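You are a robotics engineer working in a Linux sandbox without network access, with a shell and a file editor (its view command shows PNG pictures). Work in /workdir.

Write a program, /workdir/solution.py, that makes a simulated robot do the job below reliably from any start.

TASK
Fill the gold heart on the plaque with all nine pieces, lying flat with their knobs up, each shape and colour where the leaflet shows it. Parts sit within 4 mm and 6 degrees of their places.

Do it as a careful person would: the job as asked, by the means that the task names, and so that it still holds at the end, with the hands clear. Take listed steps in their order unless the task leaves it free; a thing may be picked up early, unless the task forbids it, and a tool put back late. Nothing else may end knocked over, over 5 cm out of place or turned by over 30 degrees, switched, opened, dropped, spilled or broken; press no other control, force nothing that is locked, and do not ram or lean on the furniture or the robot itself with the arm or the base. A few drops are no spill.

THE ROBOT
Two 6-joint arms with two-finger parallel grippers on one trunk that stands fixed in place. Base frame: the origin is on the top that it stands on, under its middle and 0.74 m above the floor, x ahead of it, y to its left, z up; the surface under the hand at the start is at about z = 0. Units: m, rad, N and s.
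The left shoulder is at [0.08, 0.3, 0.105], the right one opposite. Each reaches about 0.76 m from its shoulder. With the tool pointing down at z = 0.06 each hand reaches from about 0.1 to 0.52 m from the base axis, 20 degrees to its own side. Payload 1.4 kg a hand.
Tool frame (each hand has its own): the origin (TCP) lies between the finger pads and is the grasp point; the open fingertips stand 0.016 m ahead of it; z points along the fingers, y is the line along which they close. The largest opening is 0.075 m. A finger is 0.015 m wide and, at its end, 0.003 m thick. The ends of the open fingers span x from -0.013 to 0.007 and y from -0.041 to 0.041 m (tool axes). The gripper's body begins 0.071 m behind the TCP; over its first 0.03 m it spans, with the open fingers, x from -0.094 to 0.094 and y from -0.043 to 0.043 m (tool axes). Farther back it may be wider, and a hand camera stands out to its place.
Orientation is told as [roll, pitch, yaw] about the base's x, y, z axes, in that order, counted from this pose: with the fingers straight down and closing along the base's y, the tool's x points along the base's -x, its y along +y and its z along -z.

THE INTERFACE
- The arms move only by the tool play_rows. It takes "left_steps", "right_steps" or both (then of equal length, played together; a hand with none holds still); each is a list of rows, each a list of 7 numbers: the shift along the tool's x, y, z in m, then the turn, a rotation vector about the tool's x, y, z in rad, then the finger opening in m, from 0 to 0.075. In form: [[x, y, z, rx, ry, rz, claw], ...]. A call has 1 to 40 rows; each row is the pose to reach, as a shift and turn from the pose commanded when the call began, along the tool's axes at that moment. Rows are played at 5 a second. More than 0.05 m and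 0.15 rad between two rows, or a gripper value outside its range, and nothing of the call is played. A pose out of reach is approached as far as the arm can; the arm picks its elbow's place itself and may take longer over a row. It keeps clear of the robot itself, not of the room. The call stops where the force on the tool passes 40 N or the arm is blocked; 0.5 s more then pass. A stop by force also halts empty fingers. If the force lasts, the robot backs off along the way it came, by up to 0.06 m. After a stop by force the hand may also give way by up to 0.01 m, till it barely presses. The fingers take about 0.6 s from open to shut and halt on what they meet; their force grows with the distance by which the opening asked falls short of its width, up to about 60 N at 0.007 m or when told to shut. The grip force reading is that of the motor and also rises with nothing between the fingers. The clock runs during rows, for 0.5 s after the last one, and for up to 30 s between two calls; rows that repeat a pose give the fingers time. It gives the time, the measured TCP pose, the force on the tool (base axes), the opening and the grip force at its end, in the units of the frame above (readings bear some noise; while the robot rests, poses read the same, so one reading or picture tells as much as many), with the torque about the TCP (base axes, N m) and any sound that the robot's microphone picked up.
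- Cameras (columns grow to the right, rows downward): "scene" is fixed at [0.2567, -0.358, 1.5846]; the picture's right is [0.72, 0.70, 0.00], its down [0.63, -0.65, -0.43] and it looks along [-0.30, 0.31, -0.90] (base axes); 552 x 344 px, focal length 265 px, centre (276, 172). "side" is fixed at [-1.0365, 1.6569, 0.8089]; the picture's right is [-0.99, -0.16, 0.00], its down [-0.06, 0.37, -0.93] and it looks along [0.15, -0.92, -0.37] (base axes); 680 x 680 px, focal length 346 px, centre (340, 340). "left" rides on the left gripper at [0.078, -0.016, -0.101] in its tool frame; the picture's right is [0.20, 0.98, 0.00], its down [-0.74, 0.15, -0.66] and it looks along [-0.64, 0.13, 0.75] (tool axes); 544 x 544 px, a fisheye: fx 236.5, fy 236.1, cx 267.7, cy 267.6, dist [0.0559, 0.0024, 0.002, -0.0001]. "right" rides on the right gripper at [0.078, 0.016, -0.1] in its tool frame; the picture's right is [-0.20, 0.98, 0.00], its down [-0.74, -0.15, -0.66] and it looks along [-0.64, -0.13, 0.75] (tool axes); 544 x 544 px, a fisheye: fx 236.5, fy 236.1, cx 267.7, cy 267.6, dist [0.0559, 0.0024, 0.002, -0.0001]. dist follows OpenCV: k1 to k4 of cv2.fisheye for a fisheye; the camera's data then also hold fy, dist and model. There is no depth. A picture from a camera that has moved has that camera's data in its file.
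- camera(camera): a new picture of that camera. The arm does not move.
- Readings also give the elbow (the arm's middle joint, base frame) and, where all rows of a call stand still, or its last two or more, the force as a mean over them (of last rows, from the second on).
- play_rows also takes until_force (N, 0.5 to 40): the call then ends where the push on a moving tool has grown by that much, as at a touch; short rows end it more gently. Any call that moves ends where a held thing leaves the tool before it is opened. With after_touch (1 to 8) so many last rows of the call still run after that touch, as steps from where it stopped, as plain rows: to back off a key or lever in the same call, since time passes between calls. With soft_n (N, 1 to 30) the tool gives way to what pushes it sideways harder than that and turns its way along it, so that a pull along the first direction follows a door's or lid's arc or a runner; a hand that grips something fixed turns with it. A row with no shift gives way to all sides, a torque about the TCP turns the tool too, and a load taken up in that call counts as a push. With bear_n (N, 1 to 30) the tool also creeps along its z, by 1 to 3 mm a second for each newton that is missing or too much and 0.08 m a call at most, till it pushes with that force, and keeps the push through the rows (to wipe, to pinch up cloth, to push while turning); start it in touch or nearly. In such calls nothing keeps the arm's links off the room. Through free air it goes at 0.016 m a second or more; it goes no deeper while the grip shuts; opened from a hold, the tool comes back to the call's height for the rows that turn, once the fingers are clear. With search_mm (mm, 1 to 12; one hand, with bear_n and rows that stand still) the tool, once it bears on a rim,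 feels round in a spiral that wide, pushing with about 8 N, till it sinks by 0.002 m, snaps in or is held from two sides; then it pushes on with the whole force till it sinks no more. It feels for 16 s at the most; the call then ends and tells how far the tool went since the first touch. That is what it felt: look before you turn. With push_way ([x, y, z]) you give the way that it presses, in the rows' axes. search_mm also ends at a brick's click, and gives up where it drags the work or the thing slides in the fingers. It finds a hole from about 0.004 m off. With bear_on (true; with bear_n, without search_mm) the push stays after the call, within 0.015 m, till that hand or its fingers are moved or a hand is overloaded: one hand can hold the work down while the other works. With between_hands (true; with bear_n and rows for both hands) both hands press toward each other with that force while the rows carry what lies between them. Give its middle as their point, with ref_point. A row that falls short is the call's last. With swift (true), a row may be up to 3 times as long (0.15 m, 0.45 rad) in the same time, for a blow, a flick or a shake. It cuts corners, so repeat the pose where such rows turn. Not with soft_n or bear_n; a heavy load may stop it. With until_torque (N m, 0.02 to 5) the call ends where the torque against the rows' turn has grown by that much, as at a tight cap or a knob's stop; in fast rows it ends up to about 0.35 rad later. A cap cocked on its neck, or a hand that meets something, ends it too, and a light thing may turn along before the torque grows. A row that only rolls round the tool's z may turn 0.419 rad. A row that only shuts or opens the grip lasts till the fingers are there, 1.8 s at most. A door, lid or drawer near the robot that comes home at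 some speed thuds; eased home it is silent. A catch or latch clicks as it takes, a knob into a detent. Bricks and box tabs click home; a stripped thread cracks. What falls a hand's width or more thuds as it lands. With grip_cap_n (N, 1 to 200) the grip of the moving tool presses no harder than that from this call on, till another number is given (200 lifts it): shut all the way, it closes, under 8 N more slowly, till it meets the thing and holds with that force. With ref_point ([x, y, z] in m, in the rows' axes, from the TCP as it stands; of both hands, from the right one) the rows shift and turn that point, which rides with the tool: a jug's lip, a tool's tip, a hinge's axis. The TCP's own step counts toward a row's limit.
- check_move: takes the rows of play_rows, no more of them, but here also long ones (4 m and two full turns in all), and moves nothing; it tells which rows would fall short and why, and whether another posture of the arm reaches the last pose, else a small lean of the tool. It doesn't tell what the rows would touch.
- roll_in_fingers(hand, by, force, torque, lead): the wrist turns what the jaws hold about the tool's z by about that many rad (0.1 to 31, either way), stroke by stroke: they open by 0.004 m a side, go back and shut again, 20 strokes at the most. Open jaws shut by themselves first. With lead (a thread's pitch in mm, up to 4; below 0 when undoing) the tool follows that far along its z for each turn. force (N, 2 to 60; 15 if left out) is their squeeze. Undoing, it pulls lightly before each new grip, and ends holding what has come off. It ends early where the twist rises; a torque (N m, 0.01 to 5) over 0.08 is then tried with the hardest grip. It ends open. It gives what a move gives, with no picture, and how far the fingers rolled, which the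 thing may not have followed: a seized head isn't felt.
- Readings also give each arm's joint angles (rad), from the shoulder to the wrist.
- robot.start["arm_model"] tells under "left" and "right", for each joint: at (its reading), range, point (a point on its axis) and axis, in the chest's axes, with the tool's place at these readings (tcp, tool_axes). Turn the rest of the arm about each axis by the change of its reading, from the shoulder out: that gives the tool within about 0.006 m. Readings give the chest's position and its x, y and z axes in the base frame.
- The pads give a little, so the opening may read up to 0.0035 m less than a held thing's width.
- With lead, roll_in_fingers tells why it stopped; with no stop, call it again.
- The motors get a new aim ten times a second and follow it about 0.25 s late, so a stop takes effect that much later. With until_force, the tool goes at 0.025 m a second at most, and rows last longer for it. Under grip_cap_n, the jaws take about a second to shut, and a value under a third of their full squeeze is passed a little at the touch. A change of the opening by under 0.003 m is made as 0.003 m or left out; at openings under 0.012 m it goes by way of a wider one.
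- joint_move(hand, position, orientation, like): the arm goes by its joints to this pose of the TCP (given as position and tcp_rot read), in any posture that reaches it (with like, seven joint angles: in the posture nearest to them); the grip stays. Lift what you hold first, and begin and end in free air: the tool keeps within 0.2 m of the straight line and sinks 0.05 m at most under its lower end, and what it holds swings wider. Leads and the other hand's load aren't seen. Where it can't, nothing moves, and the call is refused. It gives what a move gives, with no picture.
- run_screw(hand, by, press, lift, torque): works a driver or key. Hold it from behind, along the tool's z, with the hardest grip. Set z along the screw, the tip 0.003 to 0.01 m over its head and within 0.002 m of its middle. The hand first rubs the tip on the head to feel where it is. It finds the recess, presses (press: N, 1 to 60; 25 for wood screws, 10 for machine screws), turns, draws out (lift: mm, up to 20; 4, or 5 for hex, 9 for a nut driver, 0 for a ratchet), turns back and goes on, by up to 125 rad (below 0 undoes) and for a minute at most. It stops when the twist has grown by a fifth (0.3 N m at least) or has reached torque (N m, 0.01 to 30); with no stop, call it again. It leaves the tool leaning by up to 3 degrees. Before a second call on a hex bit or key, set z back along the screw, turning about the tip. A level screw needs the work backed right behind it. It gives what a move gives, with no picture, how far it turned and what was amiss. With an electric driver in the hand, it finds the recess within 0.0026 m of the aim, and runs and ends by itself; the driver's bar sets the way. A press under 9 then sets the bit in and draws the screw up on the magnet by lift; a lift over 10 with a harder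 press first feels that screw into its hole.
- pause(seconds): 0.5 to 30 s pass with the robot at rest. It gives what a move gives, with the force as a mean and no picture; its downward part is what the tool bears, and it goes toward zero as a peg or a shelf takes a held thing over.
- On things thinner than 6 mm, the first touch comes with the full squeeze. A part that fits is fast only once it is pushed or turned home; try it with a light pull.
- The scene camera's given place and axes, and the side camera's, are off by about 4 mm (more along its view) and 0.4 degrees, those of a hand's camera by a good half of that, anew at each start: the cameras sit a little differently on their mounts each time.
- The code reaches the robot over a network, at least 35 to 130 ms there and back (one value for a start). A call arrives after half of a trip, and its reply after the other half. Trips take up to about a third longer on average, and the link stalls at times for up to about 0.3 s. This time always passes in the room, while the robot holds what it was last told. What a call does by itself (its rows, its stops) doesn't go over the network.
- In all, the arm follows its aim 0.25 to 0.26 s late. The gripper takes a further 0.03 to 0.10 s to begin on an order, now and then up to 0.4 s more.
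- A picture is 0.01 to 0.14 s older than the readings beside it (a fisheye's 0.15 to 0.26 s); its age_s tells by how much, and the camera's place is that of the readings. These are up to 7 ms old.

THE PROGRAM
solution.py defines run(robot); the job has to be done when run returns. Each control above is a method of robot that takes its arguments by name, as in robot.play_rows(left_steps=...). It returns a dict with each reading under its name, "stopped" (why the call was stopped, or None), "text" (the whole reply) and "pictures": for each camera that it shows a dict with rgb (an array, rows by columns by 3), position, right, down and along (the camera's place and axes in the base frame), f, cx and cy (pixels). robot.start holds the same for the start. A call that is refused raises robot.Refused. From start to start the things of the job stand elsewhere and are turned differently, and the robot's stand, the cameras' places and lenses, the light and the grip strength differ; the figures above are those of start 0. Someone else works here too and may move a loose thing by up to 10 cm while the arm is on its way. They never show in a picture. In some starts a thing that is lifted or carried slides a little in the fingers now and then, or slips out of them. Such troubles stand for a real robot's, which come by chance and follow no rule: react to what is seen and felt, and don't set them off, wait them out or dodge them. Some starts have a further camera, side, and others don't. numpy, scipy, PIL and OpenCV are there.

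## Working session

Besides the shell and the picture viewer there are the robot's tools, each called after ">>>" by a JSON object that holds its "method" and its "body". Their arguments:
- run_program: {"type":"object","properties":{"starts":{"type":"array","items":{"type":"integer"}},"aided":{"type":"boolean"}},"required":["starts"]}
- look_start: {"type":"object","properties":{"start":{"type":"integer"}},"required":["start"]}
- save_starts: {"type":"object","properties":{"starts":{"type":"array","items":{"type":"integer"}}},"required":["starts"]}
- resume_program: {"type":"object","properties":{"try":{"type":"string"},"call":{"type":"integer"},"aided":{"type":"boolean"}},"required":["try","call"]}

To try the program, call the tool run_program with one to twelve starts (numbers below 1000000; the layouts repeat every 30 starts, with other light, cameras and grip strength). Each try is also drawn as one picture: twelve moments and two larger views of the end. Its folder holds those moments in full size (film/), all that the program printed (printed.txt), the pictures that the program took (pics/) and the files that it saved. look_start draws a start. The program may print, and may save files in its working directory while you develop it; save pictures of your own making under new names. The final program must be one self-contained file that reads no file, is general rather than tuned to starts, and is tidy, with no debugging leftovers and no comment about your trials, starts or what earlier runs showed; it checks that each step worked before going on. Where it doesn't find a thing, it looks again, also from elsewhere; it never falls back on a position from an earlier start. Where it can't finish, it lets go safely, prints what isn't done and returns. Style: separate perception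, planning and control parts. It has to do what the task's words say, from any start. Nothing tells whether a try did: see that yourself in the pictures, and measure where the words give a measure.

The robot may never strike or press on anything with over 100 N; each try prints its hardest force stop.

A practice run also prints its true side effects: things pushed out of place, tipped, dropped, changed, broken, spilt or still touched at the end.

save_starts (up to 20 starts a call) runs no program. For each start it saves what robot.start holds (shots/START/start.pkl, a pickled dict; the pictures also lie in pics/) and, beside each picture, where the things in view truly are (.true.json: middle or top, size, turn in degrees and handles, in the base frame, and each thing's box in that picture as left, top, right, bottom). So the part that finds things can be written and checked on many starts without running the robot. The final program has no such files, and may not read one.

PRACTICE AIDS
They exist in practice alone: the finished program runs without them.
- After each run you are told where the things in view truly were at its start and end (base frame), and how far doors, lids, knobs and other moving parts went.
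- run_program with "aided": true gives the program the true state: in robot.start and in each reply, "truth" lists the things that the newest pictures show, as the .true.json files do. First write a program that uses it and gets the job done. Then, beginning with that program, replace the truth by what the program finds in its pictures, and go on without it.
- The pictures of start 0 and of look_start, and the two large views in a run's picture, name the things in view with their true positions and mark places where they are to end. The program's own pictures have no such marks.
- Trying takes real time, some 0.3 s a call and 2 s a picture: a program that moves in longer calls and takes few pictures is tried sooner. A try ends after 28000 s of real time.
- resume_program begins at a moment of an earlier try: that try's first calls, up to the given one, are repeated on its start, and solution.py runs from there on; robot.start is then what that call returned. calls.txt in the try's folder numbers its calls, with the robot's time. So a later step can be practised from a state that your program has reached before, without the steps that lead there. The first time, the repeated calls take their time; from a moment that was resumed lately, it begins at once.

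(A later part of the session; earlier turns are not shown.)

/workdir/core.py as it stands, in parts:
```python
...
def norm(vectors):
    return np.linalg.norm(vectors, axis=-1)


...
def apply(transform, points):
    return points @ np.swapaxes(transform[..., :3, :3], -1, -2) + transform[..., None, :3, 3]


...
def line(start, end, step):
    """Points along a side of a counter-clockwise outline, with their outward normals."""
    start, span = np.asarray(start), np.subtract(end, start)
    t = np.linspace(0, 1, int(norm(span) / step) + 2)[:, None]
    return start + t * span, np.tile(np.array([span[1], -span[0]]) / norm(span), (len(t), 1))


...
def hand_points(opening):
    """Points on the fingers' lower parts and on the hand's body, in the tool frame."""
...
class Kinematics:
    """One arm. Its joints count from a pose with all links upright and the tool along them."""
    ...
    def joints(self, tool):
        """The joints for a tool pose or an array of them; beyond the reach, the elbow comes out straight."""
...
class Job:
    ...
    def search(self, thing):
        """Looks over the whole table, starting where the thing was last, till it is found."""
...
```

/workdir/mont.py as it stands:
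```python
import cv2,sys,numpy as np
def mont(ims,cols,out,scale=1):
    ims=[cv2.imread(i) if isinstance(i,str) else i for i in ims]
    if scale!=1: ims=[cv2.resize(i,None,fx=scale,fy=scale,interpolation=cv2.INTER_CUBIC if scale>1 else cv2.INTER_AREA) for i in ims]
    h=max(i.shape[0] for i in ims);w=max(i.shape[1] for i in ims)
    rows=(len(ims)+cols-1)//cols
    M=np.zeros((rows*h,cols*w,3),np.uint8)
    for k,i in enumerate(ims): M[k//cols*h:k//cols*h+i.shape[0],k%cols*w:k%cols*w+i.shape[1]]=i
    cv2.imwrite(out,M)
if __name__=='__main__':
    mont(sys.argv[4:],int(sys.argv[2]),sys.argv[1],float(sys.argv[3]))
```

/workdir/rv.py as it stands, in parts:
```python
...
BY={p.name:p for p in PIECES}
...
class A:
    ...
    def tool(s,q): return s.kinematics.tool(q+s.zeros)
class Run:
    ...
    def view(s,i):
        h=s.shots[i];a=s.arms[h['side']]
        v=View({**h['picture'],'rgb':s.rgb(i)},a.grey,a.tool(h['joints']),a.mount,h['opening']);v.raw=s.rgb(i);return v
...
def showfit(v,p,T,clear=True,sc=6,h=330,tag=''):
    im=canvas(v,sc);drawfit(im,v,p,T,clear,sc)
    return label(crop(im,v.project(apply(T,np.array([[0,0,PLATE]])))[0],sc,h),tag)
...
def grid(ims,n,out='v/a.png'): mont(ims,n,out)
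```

View /workdir/start0/pics/000_side.png

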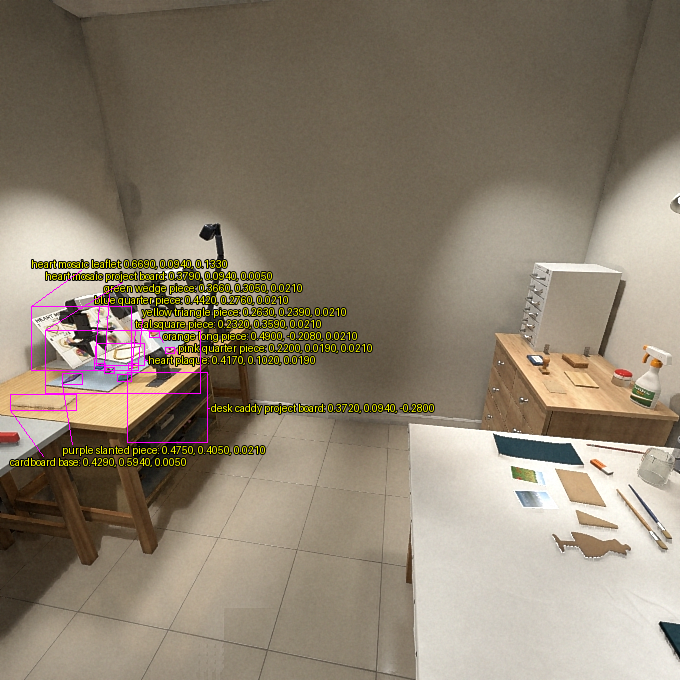

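```bash
cd /workdir; cat > q.py <<'E'
import pickle,re,collections
exec(open('core.py').read())
np.set_printoptions(precision=3,suppress=True,linewidth=200)
B,C,FREE,kv=pickle.load(open('selfb.pkl','rb'))
K=Kinematics.__new__(Kinematics);vars(K).update(kv)
keep=norm(B[:,:2,3])>0.17
B=B[keep];C=C[keep]
Q=K.joints(B)
# which hand part is nearest the axis, and where is it
HP={o:np.r_[hand_points(o),[(0.1,-0.016,-0.11)]] for o in set(C[:,4])}
rows=[]
for T,c,q in zip(B,C,Q):
    P=apply(T,HP[c[4]]);d=norm(P[:,:2]-K.base);low=P[:,2]<0.2
    i=np.argmin(np.where(low,d,9));rows.append((d[i],*(P[i,:2]-K.base),P[i,2],i,np.degrees(q[1]),np.degrees(q[2]),np.degrees(q[3])))
rows=np.array(rows)
print(np.percentile(rows[:,0],[0,5,25,50,75,90,95,98,100]))
img=np.full((700,1400,3),255,np.uint8)
for r in rows:
    col=(0,0,255) if r[4]==len(HP[0.028])-1 else (255,0,0) if r[4]>=len(HP[0.028])-13 else (0,160,0)
    cv2.circle(img,(int(350+r[1]*2500),int(350-r[2]*2500)),3,col,-1)
    cv2.circle(img,(int(800+r[0]*3000),int(650-r[3]*3000)),3,col,-1)
for k in (0.05,0.1): cv2.circle(img,(350,350),int(k*2500),(0,0,0),1);cv2.line(img,(int(800+k*3000),0),(int(800+k*3000),700),(0,0,0),1);cv2.line(img,(800,int(650-k*3000)),(1400,int(650-k*3000)),(0,0,0),1)
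cv2.imwrite('v/a.png',img)
E
python3 q.py
```

```text
[0.004 0.014 0.039 0.058 0.078 0.093 0.097 0.099 0.123]
```

View /workdir/v/a.png

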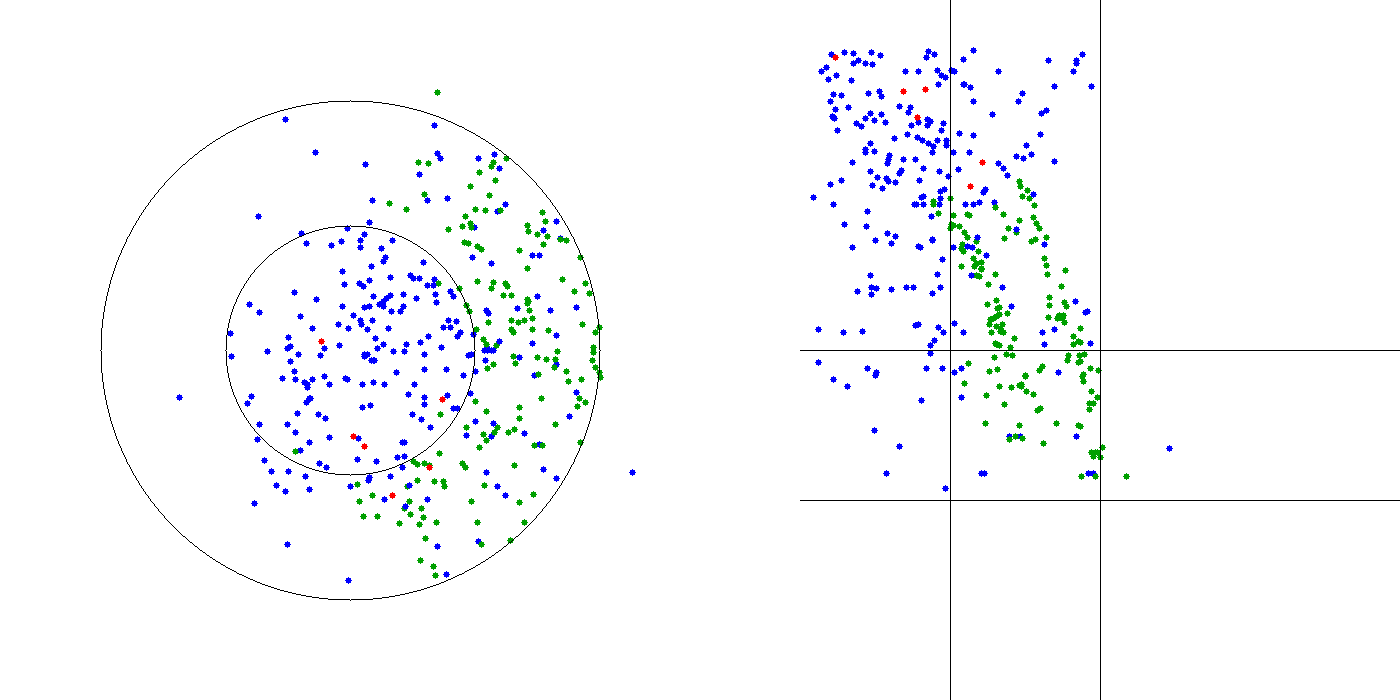

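```bash
cd /workdir; cat > q.py <<'E'
import pickle,re,collections
exec(open('core.py').read())
np.set_printoptions(precision=3,suppress=True,linewidth=200)
B,C,FREE,kv=pickle.load(open('selfb.pkl','rb'))
K=Kinematics.__new__(Kinematics);vars(K).update(kv)
keep=norm(B[:,:2,3])>0.17
B=B[keep];C=C[keep];Q=K.joints(B)
def box(P,c,h):
    d=np.abs(P-c)-h;return norm(np.maximum(d,0))+np.minimum(d.max(-1),0)
def segd(p,a,b):
    d=b-a;t=np.clip(((p-a)*d).sum(-1)/(d*d).sum(-1),0,1);return norm(p-a-t[...,None]*d)
sh=np.c_[K.base+0.02*np.c_[np.cos(Q[:,0]),np.sin(Q[:,0])],np.full(len(Q),0.105)]
el=sh+0.264*np.c_[np.sin(Q[:,1])*np.cos(Q[:,0]),np.sin(Q[:,1])*np.sin(Q[:,0]),np.cos(Q[:,1])]
def gap(x,T,parts=False):
    S=x[6:].reshape(-1,4)
    P=apply(T,S[:,:3])
    g=np.stack([box(P,np.r_[K.base+(x[0],0),0],x[1:4]),norm(P-sh[:,None])-x[4],segd(P,sh[:,None],el[:,None])-x[5]])-S[:,3]
    if parts: return g
    return g.min((0,2))
rng=np.random.default_rng(0)
for n in (3,4,6):
  best=None
  for it in range(25):
    S=np.array([(0.09,-0.016,-0.1,0.03),(-0.04,0,-0.05,0.04),(0,0,-0.1,0.05),(0,0,-0.0,0.03),(0,-0.03,-0.05,0.03),(0,0.03,-0.05,0.03)])[:n]+rng.normal(size=(n,4))*(0.01,0.01,0.01,0.003)
    lo=np.r_[-0.03,0,0,0,0,0,np.tile([-.2,-.2,-.25,0],n)];hi=np.r_[0.03,0.1,0.15,0.15,0.1,0.1,np.tile([.2,.2,.05,0.1],n)]
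    r=least_squares(lambda x:gap(x,B),np.r_[0,0.04,0.05,0.06,0.04,0.02,S.ravel()]+np.r_[rng.normal(size=6)*0.005,np.zeros(4*n)],loss='soft_l1',f_scale=0.003,bounds=(lo,hi))
    if best is None or r.cost<best.cost:best=r
  g=gap(best.x,B);print(n,best.cost,best.x[:6],'\n',best.x[6:].reshape(-1,4),np.percentile(g*1e3,[0,2,10,50,90,98,100]))
  G=gap(best.x,B,True);print(collections.Counter(np.unravel_index(G[:,i].argmin(),G[:,i].shape) for i in range(len(B))))
E
python3 q.py | sed 's/np.int64//g'
```

```text
3 0.003047833068333833 [0.014 0.035 0.119 0.083 0.064 0.051] 
 [[ 0.083 -0.018 -0.105  0.   ]
 [-0.018  0.032 -0.047  0.015]
 [-0.021 -0.017 -0.055  0.03 ]] [-21.268 -10.232  -6.391  -0.032   6.912  14.818  25.444]
Counter({((1), (1)): 143, ((1), (2)): 121, ((1), (0)): 52, ((2), (0)): 44, ((0), (2)): 13, ((0), (1)): 12, ((0), (0)): 2})
4 0.002190464683094846 [0.004 0.048 0.104 0.076 0.055 0.043] 
 [[ 0.085 -0.018 -0.106  0.008]
 [-0.019  0.038 -0.06   0.02 ]
 [-0.017 -0.024 -0.053  0.033]
 [-0.001  0.039 -0.009  0.   ]] [-15.137  -8.118  -5.148  -0.035   5.293  11.893  24.029]
Counter({((1), (2)): 114, ((1), (1)): 97, ((1), (0)): 49, ((2), (0)): 48, ((1), (3)): 37, ((0), (3)): 24, ((0), (2)): 9, ((0), (0)): 5, ((0), (1)): 4})
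6 0.0012258869638846236 [-0.001  0.035  0.091  0.06   0.04   0.026] 
 [[ 0.084 -0.018 -0.106  0.024]
 [-0.051 -0.    -0.07   0.07 ]
 [-0.005 -0.041 -0.058  0.029]
 [ 0.001  0.038 -0.004  0.015]
 [ 0.001 -0.037  0.002  0.014]
 [-0.003  0.052 -0.059  0.019]] [-8.684 -5.773 -3.296  0.01   4.121  6.801 10.632]
Counter({((1), (5)): 73, ((1), (2)): 61, ((1), (0)): 52, ((1), (1)): 49, ((2), (0)): 47, ((1), (3)): 39, ((1), (4)): 34, ((0), (3)): 16, ((0), (4)): 7, ((0), (1)): 6, ((0), (0)): 2, ((0), (2)): 1})
```

```bash
cd /workdir; cat > q.py <<'E'
import pickle,re,collections
exec(open('core.py').read())
np.set_printoptions(precision=3,suppress=True,linewidth=200)
B,C,FREE,kv=pickle.load(open('selfb.pkl','rb'))
K=Kinematics.__new__(Kinematics);vars(K).update(kv)
keep=norm(B[:,:2,3])>0.17
B0=B[~keep];B=B[keep];C=C[keep];Q=K.joints(B)
sh=np.c_[K.base+0.02*np.c_[np.cos(Q[:,0]),np.sin(Q[:,0])],np.full(len(Q),0.105)]
up=np.c_[np.sin(Q[:,1])*np.cos(Q[:,0]),np.sin(Q[:,1])*np.sin(Q[:,0]),np.cos(Q[:,1])]
def balls(x):
    return np.array([(x[0],-0.017,x[1],x[2]),(x[3],0,x[4],x[5]),(0,x[6],x[7],x[8]),(0,-x[6],x[7],x[8]),(0,x[9],0,x[10]),(0,-x[9],0,x[10])])
def gap(x,mode):
    S=balls(x);P=apply(B,S[:,:3])-sh[:,None]
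    if mode==0: d=norm(P)
    if mode==1: d=norm(P-np.clip((P*up[:,None]).sum(-1),0,0.264)[...,None]*up[:,None])
    if mode==2: d=norm(P-np.clip(P[...,2],x[11],x[12])[...,None]*Z)
    if mode==3: d=norm(P-np.clip((P*up[:,None]).sum(-1),x[11],x[12])[...,None]*up[:,None])
    return (d-S[:,3]).min(1)
for mode in range(4):
    x0=np.array([0.084,-0.106,0.062,-0.05,-0.07,0.11,0.045,-0.058,0.065,0.038,0.055,-0.02,0.04])
    r=least_squares(lambda x:np.r_[gap(x,mode),0.1*(x-x0)],x0,loss='soft_l1',f_scale=0.006)
    print(mode,r.x,np.percentile(gap(r.x,mode)*1e3,[0,2,10,50,90,98,100]))
S=balls(r.x)
for T in B0:
    P=apply(T,S[:,:3]);print((norm(P[:,:2])-S[:,3]).min(), norm(P[:,:2]).min(),T[:3,3])
E
python3 q.py | sed 's/np.int64//g'; python3 - <<'E'
import pickle,numpy as np
L=pickle.load(open('/workdir/layouts.pkl','rb'))
print(type(L), (list(L.items())[0] if isinstance(L,dict) else L[0]).__repr__()[:600])
E
```

```text
0 [ 0.076 -0.086  0.067 -0.052 -0.068  0.11   0.053 -0.057  0.058  0.034  0.057 -0.02   0.04 ] [-15.348 -10.068  -4.224  -0.498   7.708  22.308  37.066]
1 [ 0.077 -0.121  0.065 -0.051 -0.069  0.11   0.054 -0.058  0.058  0.037  0.055 -0.02   0.04 ] [-12.144  -8.509  -3.895  -0.292   5.353  17.523  37.006]
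2 [ 0.077 -0.087  0.063 -0.054 -0.074  0.109  0.054 -0.061  0.055  0.036  0.055 -0.023  0.008] [-15.214  -8.196  -4.662  -0.335   7.148  23.199  39.521]
3 [ 0.08  -0.11   0.063 -0.051 -0.066  0.109  0.053 -0.057  0.057  0.035  0.055 -0.002  0.054] [-11.519  -7.166  -3.619  -0.171   4.273  17.572  37.364]
0.04914193759016415 0.1502101553905901 [0.079 0.15  0.073]
-0.0409897593839801 0.05042593255031232 [0.063 0.071 0.105]
0.05990859097923333 0.12273891187387487 [0.067 0.143 0.051]
0.03858375321958109 0.14759830297571833 [0.06  0.152 0.107]
0.05712956440935301 0.11374377369652262 [0.069 0.148 0.068]
0.05795504699002936 0.13025210051564512 [0.114 0.114 0.04 ]
<class 'dict'> (0, {'heart plaque': {'name': 'heart plaque', 'centre': [0.417, 0.102, 0.019], 'size': [0.21, 0.21, 0.02], 'yaw': 81.0, 'tilt': 0, 'foot_top_z': [0.009, 0.029], 'box': [-22, 1, 217, 277]}, 'teal square piece': {'name': 'teal square piece', 'centre': [0.232, 0.359, 0.021], 'size': [0.067, 0.067, 0.024], 'yaw': 157.0, 'tilt': 0, 'foot_top_z': [0.009, 0.033], 'box': [354, -14, 468, 82]}, 'orange long piece': {'name': 'orange long piece', 'centre': [0.49, -0.208, 0.021], 'size': [0.067, 0.101, 0.024], 'yaw': -137.0, 'tilt': 0, 'foot_top_z': [0.009, 0.033]}, 'purple slanted piece': {'name': 'purple
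```

```bash
cd /workdir; cat t_plan.py; cat rv.py
```

```text
import sys
from t_per import *
exec(open('src/p3_planning.py').read())
class A:
    def __init__(s,st,side): s.kinematics=Kinematics(st,side);s.mount=inv(tool_of(st,side))@cam_of(st['pictures'][side])
    def joints_for(s,T): return s.kinematics.joints(T)
def scene_of(k):
    sc=Scene();t=ALL[k]['heart plaque'];sc.plaque=planar(*t['centre'][:2],FLOOR,np.radians(t['yaw']));sc.mat=np.array(ALL[k]['heart mosaic project board']['centre'][:2])
    for p in PIECES:
        T,tl=truth_pose(p,ALL[k])
        if T is not None: sc.loose[p]=T
    return sc
def simulate(arms,sc):
    out=[]
    for p in PIECES:
        s=''
        for n in range(4):
            if p not in sc.loose: break
            pl=plan_transfer(arms,sc,p)
            if pl is None: s+='NONE';break
            tau=np.degrees(np.arcsin(pl.grasp[2,0]))
            s+=f'{pl.side[0]}{tau:.0f}'
            if pl.spot is None: s+=f'({pl.cost:.0f})';break
            sc.loose[p]=pl.spot;s+='>'
        sc.loose.pop(p,None);sc.seated[p]=p.slot;out.append(s)
    return ' '.join(out)
st=pickle.load(open('shots/0/start.pkl','rb'));arms={s:A(st,s) for s in('left','right')}
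if __name__=='__main__':
  for p in PIECES: print(p.name,[(round(np.degrees(yaw_of(c.frame))),round(c.mitre,2)) for c in p.corners])
  for k in range(30):
    t0=time.time();print(k,simulate(arms,scene_of(k)),f'{time.time()-t0:.1f}s')
import pickle,glob,sys,importlib
from core import *
import core
from mont import mont
np.set_printoptions(precision=1,suppress=True,linewidth=220)
BY={p.name:p for p in PIECES}
for p in PIECES: BY[''.join(w[0] for w in p.name.split()[:2])]=p
class A:
    def joints_for(s,T): return s.kinematics.joints(T)-s.zeros
    def tool(s,q): return s.kinematics.tool(q+s.zeros)
class Run:
    def __init__(s,name):
        s.dir=glob.glob(f'/workdir/runs/{name}')[0];s.log=pickle.load(open(s.dir+'/log.pkl','rb'));s.shots=s.log['shots']
        fs=sorted(glob.glob(s.dir+'/pics/*.png'),key=lambda f:int(f.split('/')[-1].split('_')[0]));s.files=[f for f in fs if not f.split('/')[-1].startswith('000')][-len(s.shots):]
        s.kin={};s.arms={}
        for d in('left','right'):
            s.kin[d]=Kinematics.__new__(Kinematics);vars(s.kin[d]).update(s.log['kin'][d])
            a=s.arms[d]=A();a.kinematics=s.kin[d];a.side=d;c=[x for x in s.shots if x['side']==d]
            if c: a.zeros,a.mount,a.grey=c[-1]['zeros'],c[-1]['mount'],c[-1]['grey']
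    def rgb(s,i): return cv2.imread(s.files[i])[...,::-1]
    def view(s,i):
        h=s.shots[i];a=s.arms[h['side']]
        v=View({**h['picture'],'rgb':s.rgb(i)},a.grey,a.tool(h['joints']),a.mount,h['opening']);v.raw=s.rgb(i);return v
    def scene(s,i):
        h=s.shots[i];c=Scene();c.plaque,c.mat=h['plaque'],h['mat'];c.loose={BY[n]:t for n,t in h['loose'].items()};c.seated={BY[n]:t for n,t in h['seated'].items()};return c
def canvas(v,sc): return cv2.resize(np.ascontiguousarray(v.raw[...,::-1]),None,fx=sc,fy=sc,interpolation=cv2.INTER_CUBIC)
def dots(im,px,sc,col,r=14):
    for p in px: cv2.circle(im,tuple(np.round(((p+0.5)*sc-0.5)*16).astype(int).tolist()),r,col,-1,cv2.LINE_AA,4)
def crop(im,c,sc,h):
    c=np.clip((np.array(c)*sc).astype(int),h,544*sc-h);return im[c[1]-h:c[1]+h,c[0]-h:c[0]+h].copy()
def label(im,t): cv2.putText(im,str(t),(4,18),0,0.6,(0,0,0),4);cv2.putText(im,str(t),(4,18),0,0.6,(255,255,255),1);return im
def drawfit(im,v,p,T,clear,sc):
    for m in (trace(v.hiding([apply(T,KNOB)]),p.edges,T,2,clear),trace(v,KNOB_EDGES,T,2,True,False)):
        ms=misses_of([m],T);w=m.weights>0
        dots(im,v.project(apply(T,m.points))[m.counted|w],sc,(255,255,255),14)
        dots(im,m.pixels[w&(np.abs(ms)<0.8)],sc,(0,255,0),20);dots(im,m.pixels[w&(np.abs(ms)>=0.8)],sc,(0,0,255),28)
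def showfit(v,p,T,clear=True,sc=6,h=330,tag=''):
    im=canvas(v,sc);drawfit(im,v,p,T,clear,sc)
    return label(crop(im,v.project(apply(T,np.array([[0,0,PLATE]])))[0],sc,h),tag)
def heart(r,i,sc=3,h=330,tag=''):
    v=r.view(i);return label(crop(canvas(v,sc),v.project(r.shots[i]['plaque'][None,:3,3])[0],sc,h),f'{i} {tag}')
def grid(ims,n,out='v/a.png'): mont(ims,n,out)
```

```bash
cd /workdir; grep -n "=====\|SETBACK\|NOT\|STOP" runs/014_start43/printed.txt | cut -c1-150 | head -60; python3 - <<'E'
import re,glob
import numpy as np
for f in sorted(glob.glob('runs/01[34]_*/printed.txt')):
    cur=''
    for l in open(f):
        if '=====' in l: cur=l.split('=====')[1][:16]
        m=re.search(r'held (\S+) (\S+) (\S+) \[(.*)\]',l)
        if m:
            k,s,q=map(float,m.groups()[:3])
            v=np.array(m.group(4).split(),float)
            if q>k+0.15 and not(prev.count('grasp miss')): print(f[5:16],cur,l.strip())
        prev=l
E
```

```text
1:[25 p12 47s] ===== teal square left spot None cost 1.1
13:[48 p20 126s] ===== orange long piece right spot None cost 0.94
26:[71 p28 176s] ===== purple slanted piece left spot None cost 1.53
48:[100 p38 227s] ===== yellow triangle right spot None cost 0.71
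59:[116 p44 261s] STOPPED time_s: 261.0 | left_position: [0.3161, 0.3759, 0.1989] | left_tcp_rot: [-0.05, -0.537, 0.384] | left_contact_force: [0.6, -
60:[116 p44 261s] SETBACK right arm: stopped in row 7 (right hand): the force on the tool passed its limit at 40 N (the readings are from after the st
62:[121 p45 275s] ===== yellow triangle left spot None cost 0.97
116:[171 p63 370s] NOT CONFIRMED yellow triangle
117:[173 p64 373s] ===== yellow triangle left spot None cost 0.55
118:[176 p65 388s] SETBACK the yellow triangle is not where it was
119:[179 p66 400s] ===== yellow triangle left spot None cost 0.55
166:[222 p83 484s] NOT CONFIRMED yellow triangle
167:[224 p84 487s] ===== yellow triangle left spot None cost 0.7
186:[251 p94 542s] ===== pink quarter left spot None cost 1.3
188:[253 p95 547s] SETBACK the pink quarter needs another grasp
189:[253 p95 547s] ===== pink quarter left spot None cost 1.15
210:[279 p104 594s] ===== red quarter right spot None cost 0.86
236:[313 p116 655s] ===== blue quarter left spot None cost 5.33
251:[332 p123 697s] NOT SEATED 0
269:[350 p129 727s] ===== pink wedge right spot None cost 3.48
296:[383 p141 787s] ===== green wedge left spot [241.  105.2] cost 7.94
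302:[398 p146 826s] ===== green wedge right spot None cost 1.05
013_start2/  pink wedge left [238 p92 489s]       held 0.49 0.3 0.95 [ -0.    0.2   0.4  44.4  -8.7 -26. ]
013_start28  purple slanted  [223 p87 457s]       held 0.61 0.4 0.8 [ -0.9  -1.    1.5 -12.    9.2 -10.4]
014_start35  yellow triangle [110 p43 241s]       held 0.1 0.05 0.72 [  -0.2   -2.3    0.5   -5.6  -41.9 -146.1]
014_start37  orange long pie [58 p24 141s]       held 0.75 0.6 0.99 [-0.7 -0.1 -0.9  0.8 -2.2 -2.6]
014_start40  orange long pie [60 p25 143s]       held 0.71 0.56 0.97 [-0.9  0.1 -1.   4.4 -5.3 -7.5]
014_start40  pink wedge left [242 p91 473s]       held 0.73 0.36 0.89 [   0.7   -0.6    1.6 -190.9 -201.5  -20.1]
014_start40  pink wedge left [244 p92 475s]       held 0.5 0.29 0.86 [  1.7  -1.   -3.5 -39.8 -48.   23.6]
014_start40  pink wedge left [252 p94 487s]       held 0.49 0.26 0.91 [ -2.6   2.3  -0.9 266.  280.2 -20.4]
014_start43  yellow triangle [110 p42 251s]       held 0.36 0.2 0.82 [ 0.7 -0.5  1.2  3.4  0.9 17.1]
014_start43  yellow triangle [112 p43 254s]       held 0.66 0.36 0.89 [  0.6  -1.9   2.5 -95.2 -53.4 -15.7]
014_start43  yellow triangle [115 p44 258s]       held 0.67 0.38 0.87 [ -1.8   3.3   2.7 538.3 300.9   1.8]
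014_start43  yellow triangle [118 p45 266s]       held 0.49 0.28 0.87 [   2.    -3.    -5.6 -219.8 -123.1  -18.4]
014_start43  yellow triangle [238 p90 519s]       held 0.7 0.56 0.97 [-0.3  0.2 -0.2  2.4 23.8 23.2]
014_start48  pink quarter le [483 p172 890s]       held 0.68 0.51 0.84 [-0.2 -0.3 -0.5 -5.1 19.6  0.7]
014_start57  red quarter lef [163 p63 338s]       held 0.83 0.64 1.0 [-0.7 -0.8  0.5  4.3 -1.1 -7.4]
014_start57  pink wedge left [224 p85 476s]       held 0.61 0.42 0.98 [ -0.3   0.1   0.2   0.4   2.7 -30.8]
014_start59  orange long pie [66 p27 154s]       held 0.8 0.63 0.99 [-0.6 -0.  -0.8  1.6 -6.  -5. ]
014_start59  yellow triangle [120 p46 249s]       held 0.45 0.25 0.89 [  0.6  -2.8   4.3 -73.   -7.   20.8]
```

```bash
cd /workdir; sed -n 48,62p runs/014_start43/printed.txt | cut -c1-170; grep -n "p8[7-9] \|p9[0-6] " runs/014_start40/printed.txt | cut -c1-170; cat > q.py <<'E'
from rv import *
ims=[]
for name,idx in (('014_start43',(39,40,41,42,43,44)),('014_start40',(88,89,90,91,92,93))):
    r=Run(name)
    for i in idx:
        h=r.shots[i];v=r.view(i)
        if h['piece']: ims.append(showfit(v,BY[h['piece']],v.tool@h['grip'],sc=4,h=220,tag=f'{name[-2:]} {i}'))
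grid(ims,4)
E
python3 q.py
```

```text
[100 p38 227s] ===== yellow triangle right spot None cost 0.71
[103 p39 238s] pick change [-0.5  2.2 -6.3  0.   0.   6.3] 0.87 0.82
[105 p40 243s] grasp miss [ 0.6  1.  -1.3] 0.8 0.44
[108 p41 247s]       held 0.39 0.21 0.98 [-0.4 -1.3  0.5 -3.8  7.6 15.9]
[110 p42 251s]       held 0.36 0.2 0.82 [ 0.7 -0.5  1.2  3.4  0.9 17.1]
[112 p43 254s]       held 0.66 0.36 0.89 [  0.6  -1.9   2.5 -95.2 -53.4 -15.7]
[112 p43 254s]    crossing [   5.1   -1.6    1.9   31.3 -137.5   -6.9] above 13.37
[113 p43 256s]    crossing [ 1.7  0.3  0.7 -5.1 -6.1  1.5] above 5.07
[114 p43 258s]    crossing [-0.6 -0.2  0.4  1.7  0.8 -0. ] above 6.62
[115 p44 258s]       held 0.67 0.38 0.87 [ -1.8   3.3   2.7 538.3 300.9   1.8]
[115 p44 258s]    crossing [-15.7  -2.4  -3.  -84.5 647.9  -4.9] above -8.14
[116 p44 261s] STOPPED time_s: 261.0 | left_position: [0.3161, 0.3759, 0.1989] | left_tcp_rot: [-0.05, -0.537, 0.384] | left_contact_force: [0.6, -0.1, -0.7] | left_ft_to
[116 p44 261s] SETBACK right arm: stopped in row 7 (right hand): the force on the tool passed its limit at 40 N (the readings are from after the stop); the commanded pose
[118 p45 266s]       held 0.49 0.28 0.87 [   2.    -3.    -5.6 -219.8 -123.1  -18.4]
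[121 p45 275s] ===== yellow triangle left spot None cost 0.97
148:[230 p87 454s]       held 0.48 0.24 None None
149:[230 p87 454s]    crossing [ 0.2 -0.1  0.2 -2.3  2.1 -1.4] above 6.84
150:[231 p87 457s] dipped [ -4.5  -0.1   7.2  -2.5 172.6  -1.9]
151:[232 p87 458s] dipped [ -1.8  -1.    2.2   1.8 150.3   0.4]
152:[233 p87 460s] pushed [  1.7   0.5   4.1  -3.7 172.8   2. ]
153:[234 p87 464s] levelled [  2.7  -0.7   4.6 -11.2  14.2  -3.3]
154:[235 p88 464s] down [ -1.6   0.4   5.2  12.8 -12.7  -3.6] 5.59
155:[235 p88 464s] NOT SEATED 0
156:[238 p89 468s]       held 0.76 0.38 0.88 [ 0.7  0.1 -3.1 61.2 29.7  9.6]
157:[240 p90 470s]       held 0.39 0.2 None None
158:[240 p90 470s]    crossing [  3.2   0.3   0.8  19.2 -16.5   5.5] above 8.26
159:[241 p90 473s]    crossing [ 0.5 -0.3  0.2 -0.5  3.1  3.9] above 5.64
160:[242 p91 473s]       held 0.73 0.36 0.89 [   0.7   -0.6    1.6 -190.9 -201.5  -20.1]
161:[242 p91 473s]    crossing [ -1.6  -0.6  -0.2 184.1 211.3 -17.3] above 2.28
162:[243 p91 475s]    crossing [-1.1 -0.5  0.   0.6  8.1 -3.6] above 5.3
163:[244 p92 475s]       held 0.5 0.29 0.86 [  1.7  -1.   -3.5 -39.8 -48.   23.6]
164:[244 p92 475s]    crossing [-4.6  0.6 -0.8 32.2 63.  17.5] above 0.4
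165:[245 p92 477s]    crossing [0.5 0.4 0.3 3.  5.5 6.4] above 4.64
166:[246 p93 477s]       held 0.77 0.41 0.91 [ -2.7   2.1   1.2 246.4 273.4 -22.5]
167:[246 p93 477s]    crossing [0.4 0.2 0.3 2.6 6.5 5.2] above 4.53
168:[247 p93 480s] dipped [ -5.4   0.    6.3   4.6 171.3   5.7]
169:[248 p93 482s] dipped [ -4.9  -0.2   6.2   2.3 165.5   4.6]
170:[249 p93 483s] dipped [ -4.1  -1.3   6.7  -6.8 151.2   0.4]
171:[249 p93 483s] NOT SEATED 1
172:[252 p94 487s]       held 0.49 0.26 0.91 [ -2.6   2.3  -0.9 266.  280.2 -20.4]
173:[254 p95 492s]       held 0.69 0.33 0.79 [-0.8  0.4  1.7 16.7 24.6  2.8]
174:[254 p95 492s]    crossing [  0.8  -1.7   0.4 -31.7   4.   -6.9] above 11.79
175:[255 p95 494s]    crossing [ 0.5  0.7  0.2 -3.1  0.1 -5.2] above 6.88
176:[256 p96 494s]       held 0.69 0.33 0.82 [ -1.3   0.7   1.1  60.1  52.9 -28.4]
177:[256 p96 494s]    crossing [-1.  -0.4 -0.  -3.  -1.3 -1.8] above 6.62
178:[257 p96 497s] dipped [-13.   -2.    2.8 -16.7 165.6  -2.3]
179:[258 p96 500s] pushed [  5.1   0.5   3.5   1.2 168.2   5.3]
180:[259 p96 504s] levelled [-1.5 -2.6  0.8  2.3 10.  -3.7]
```

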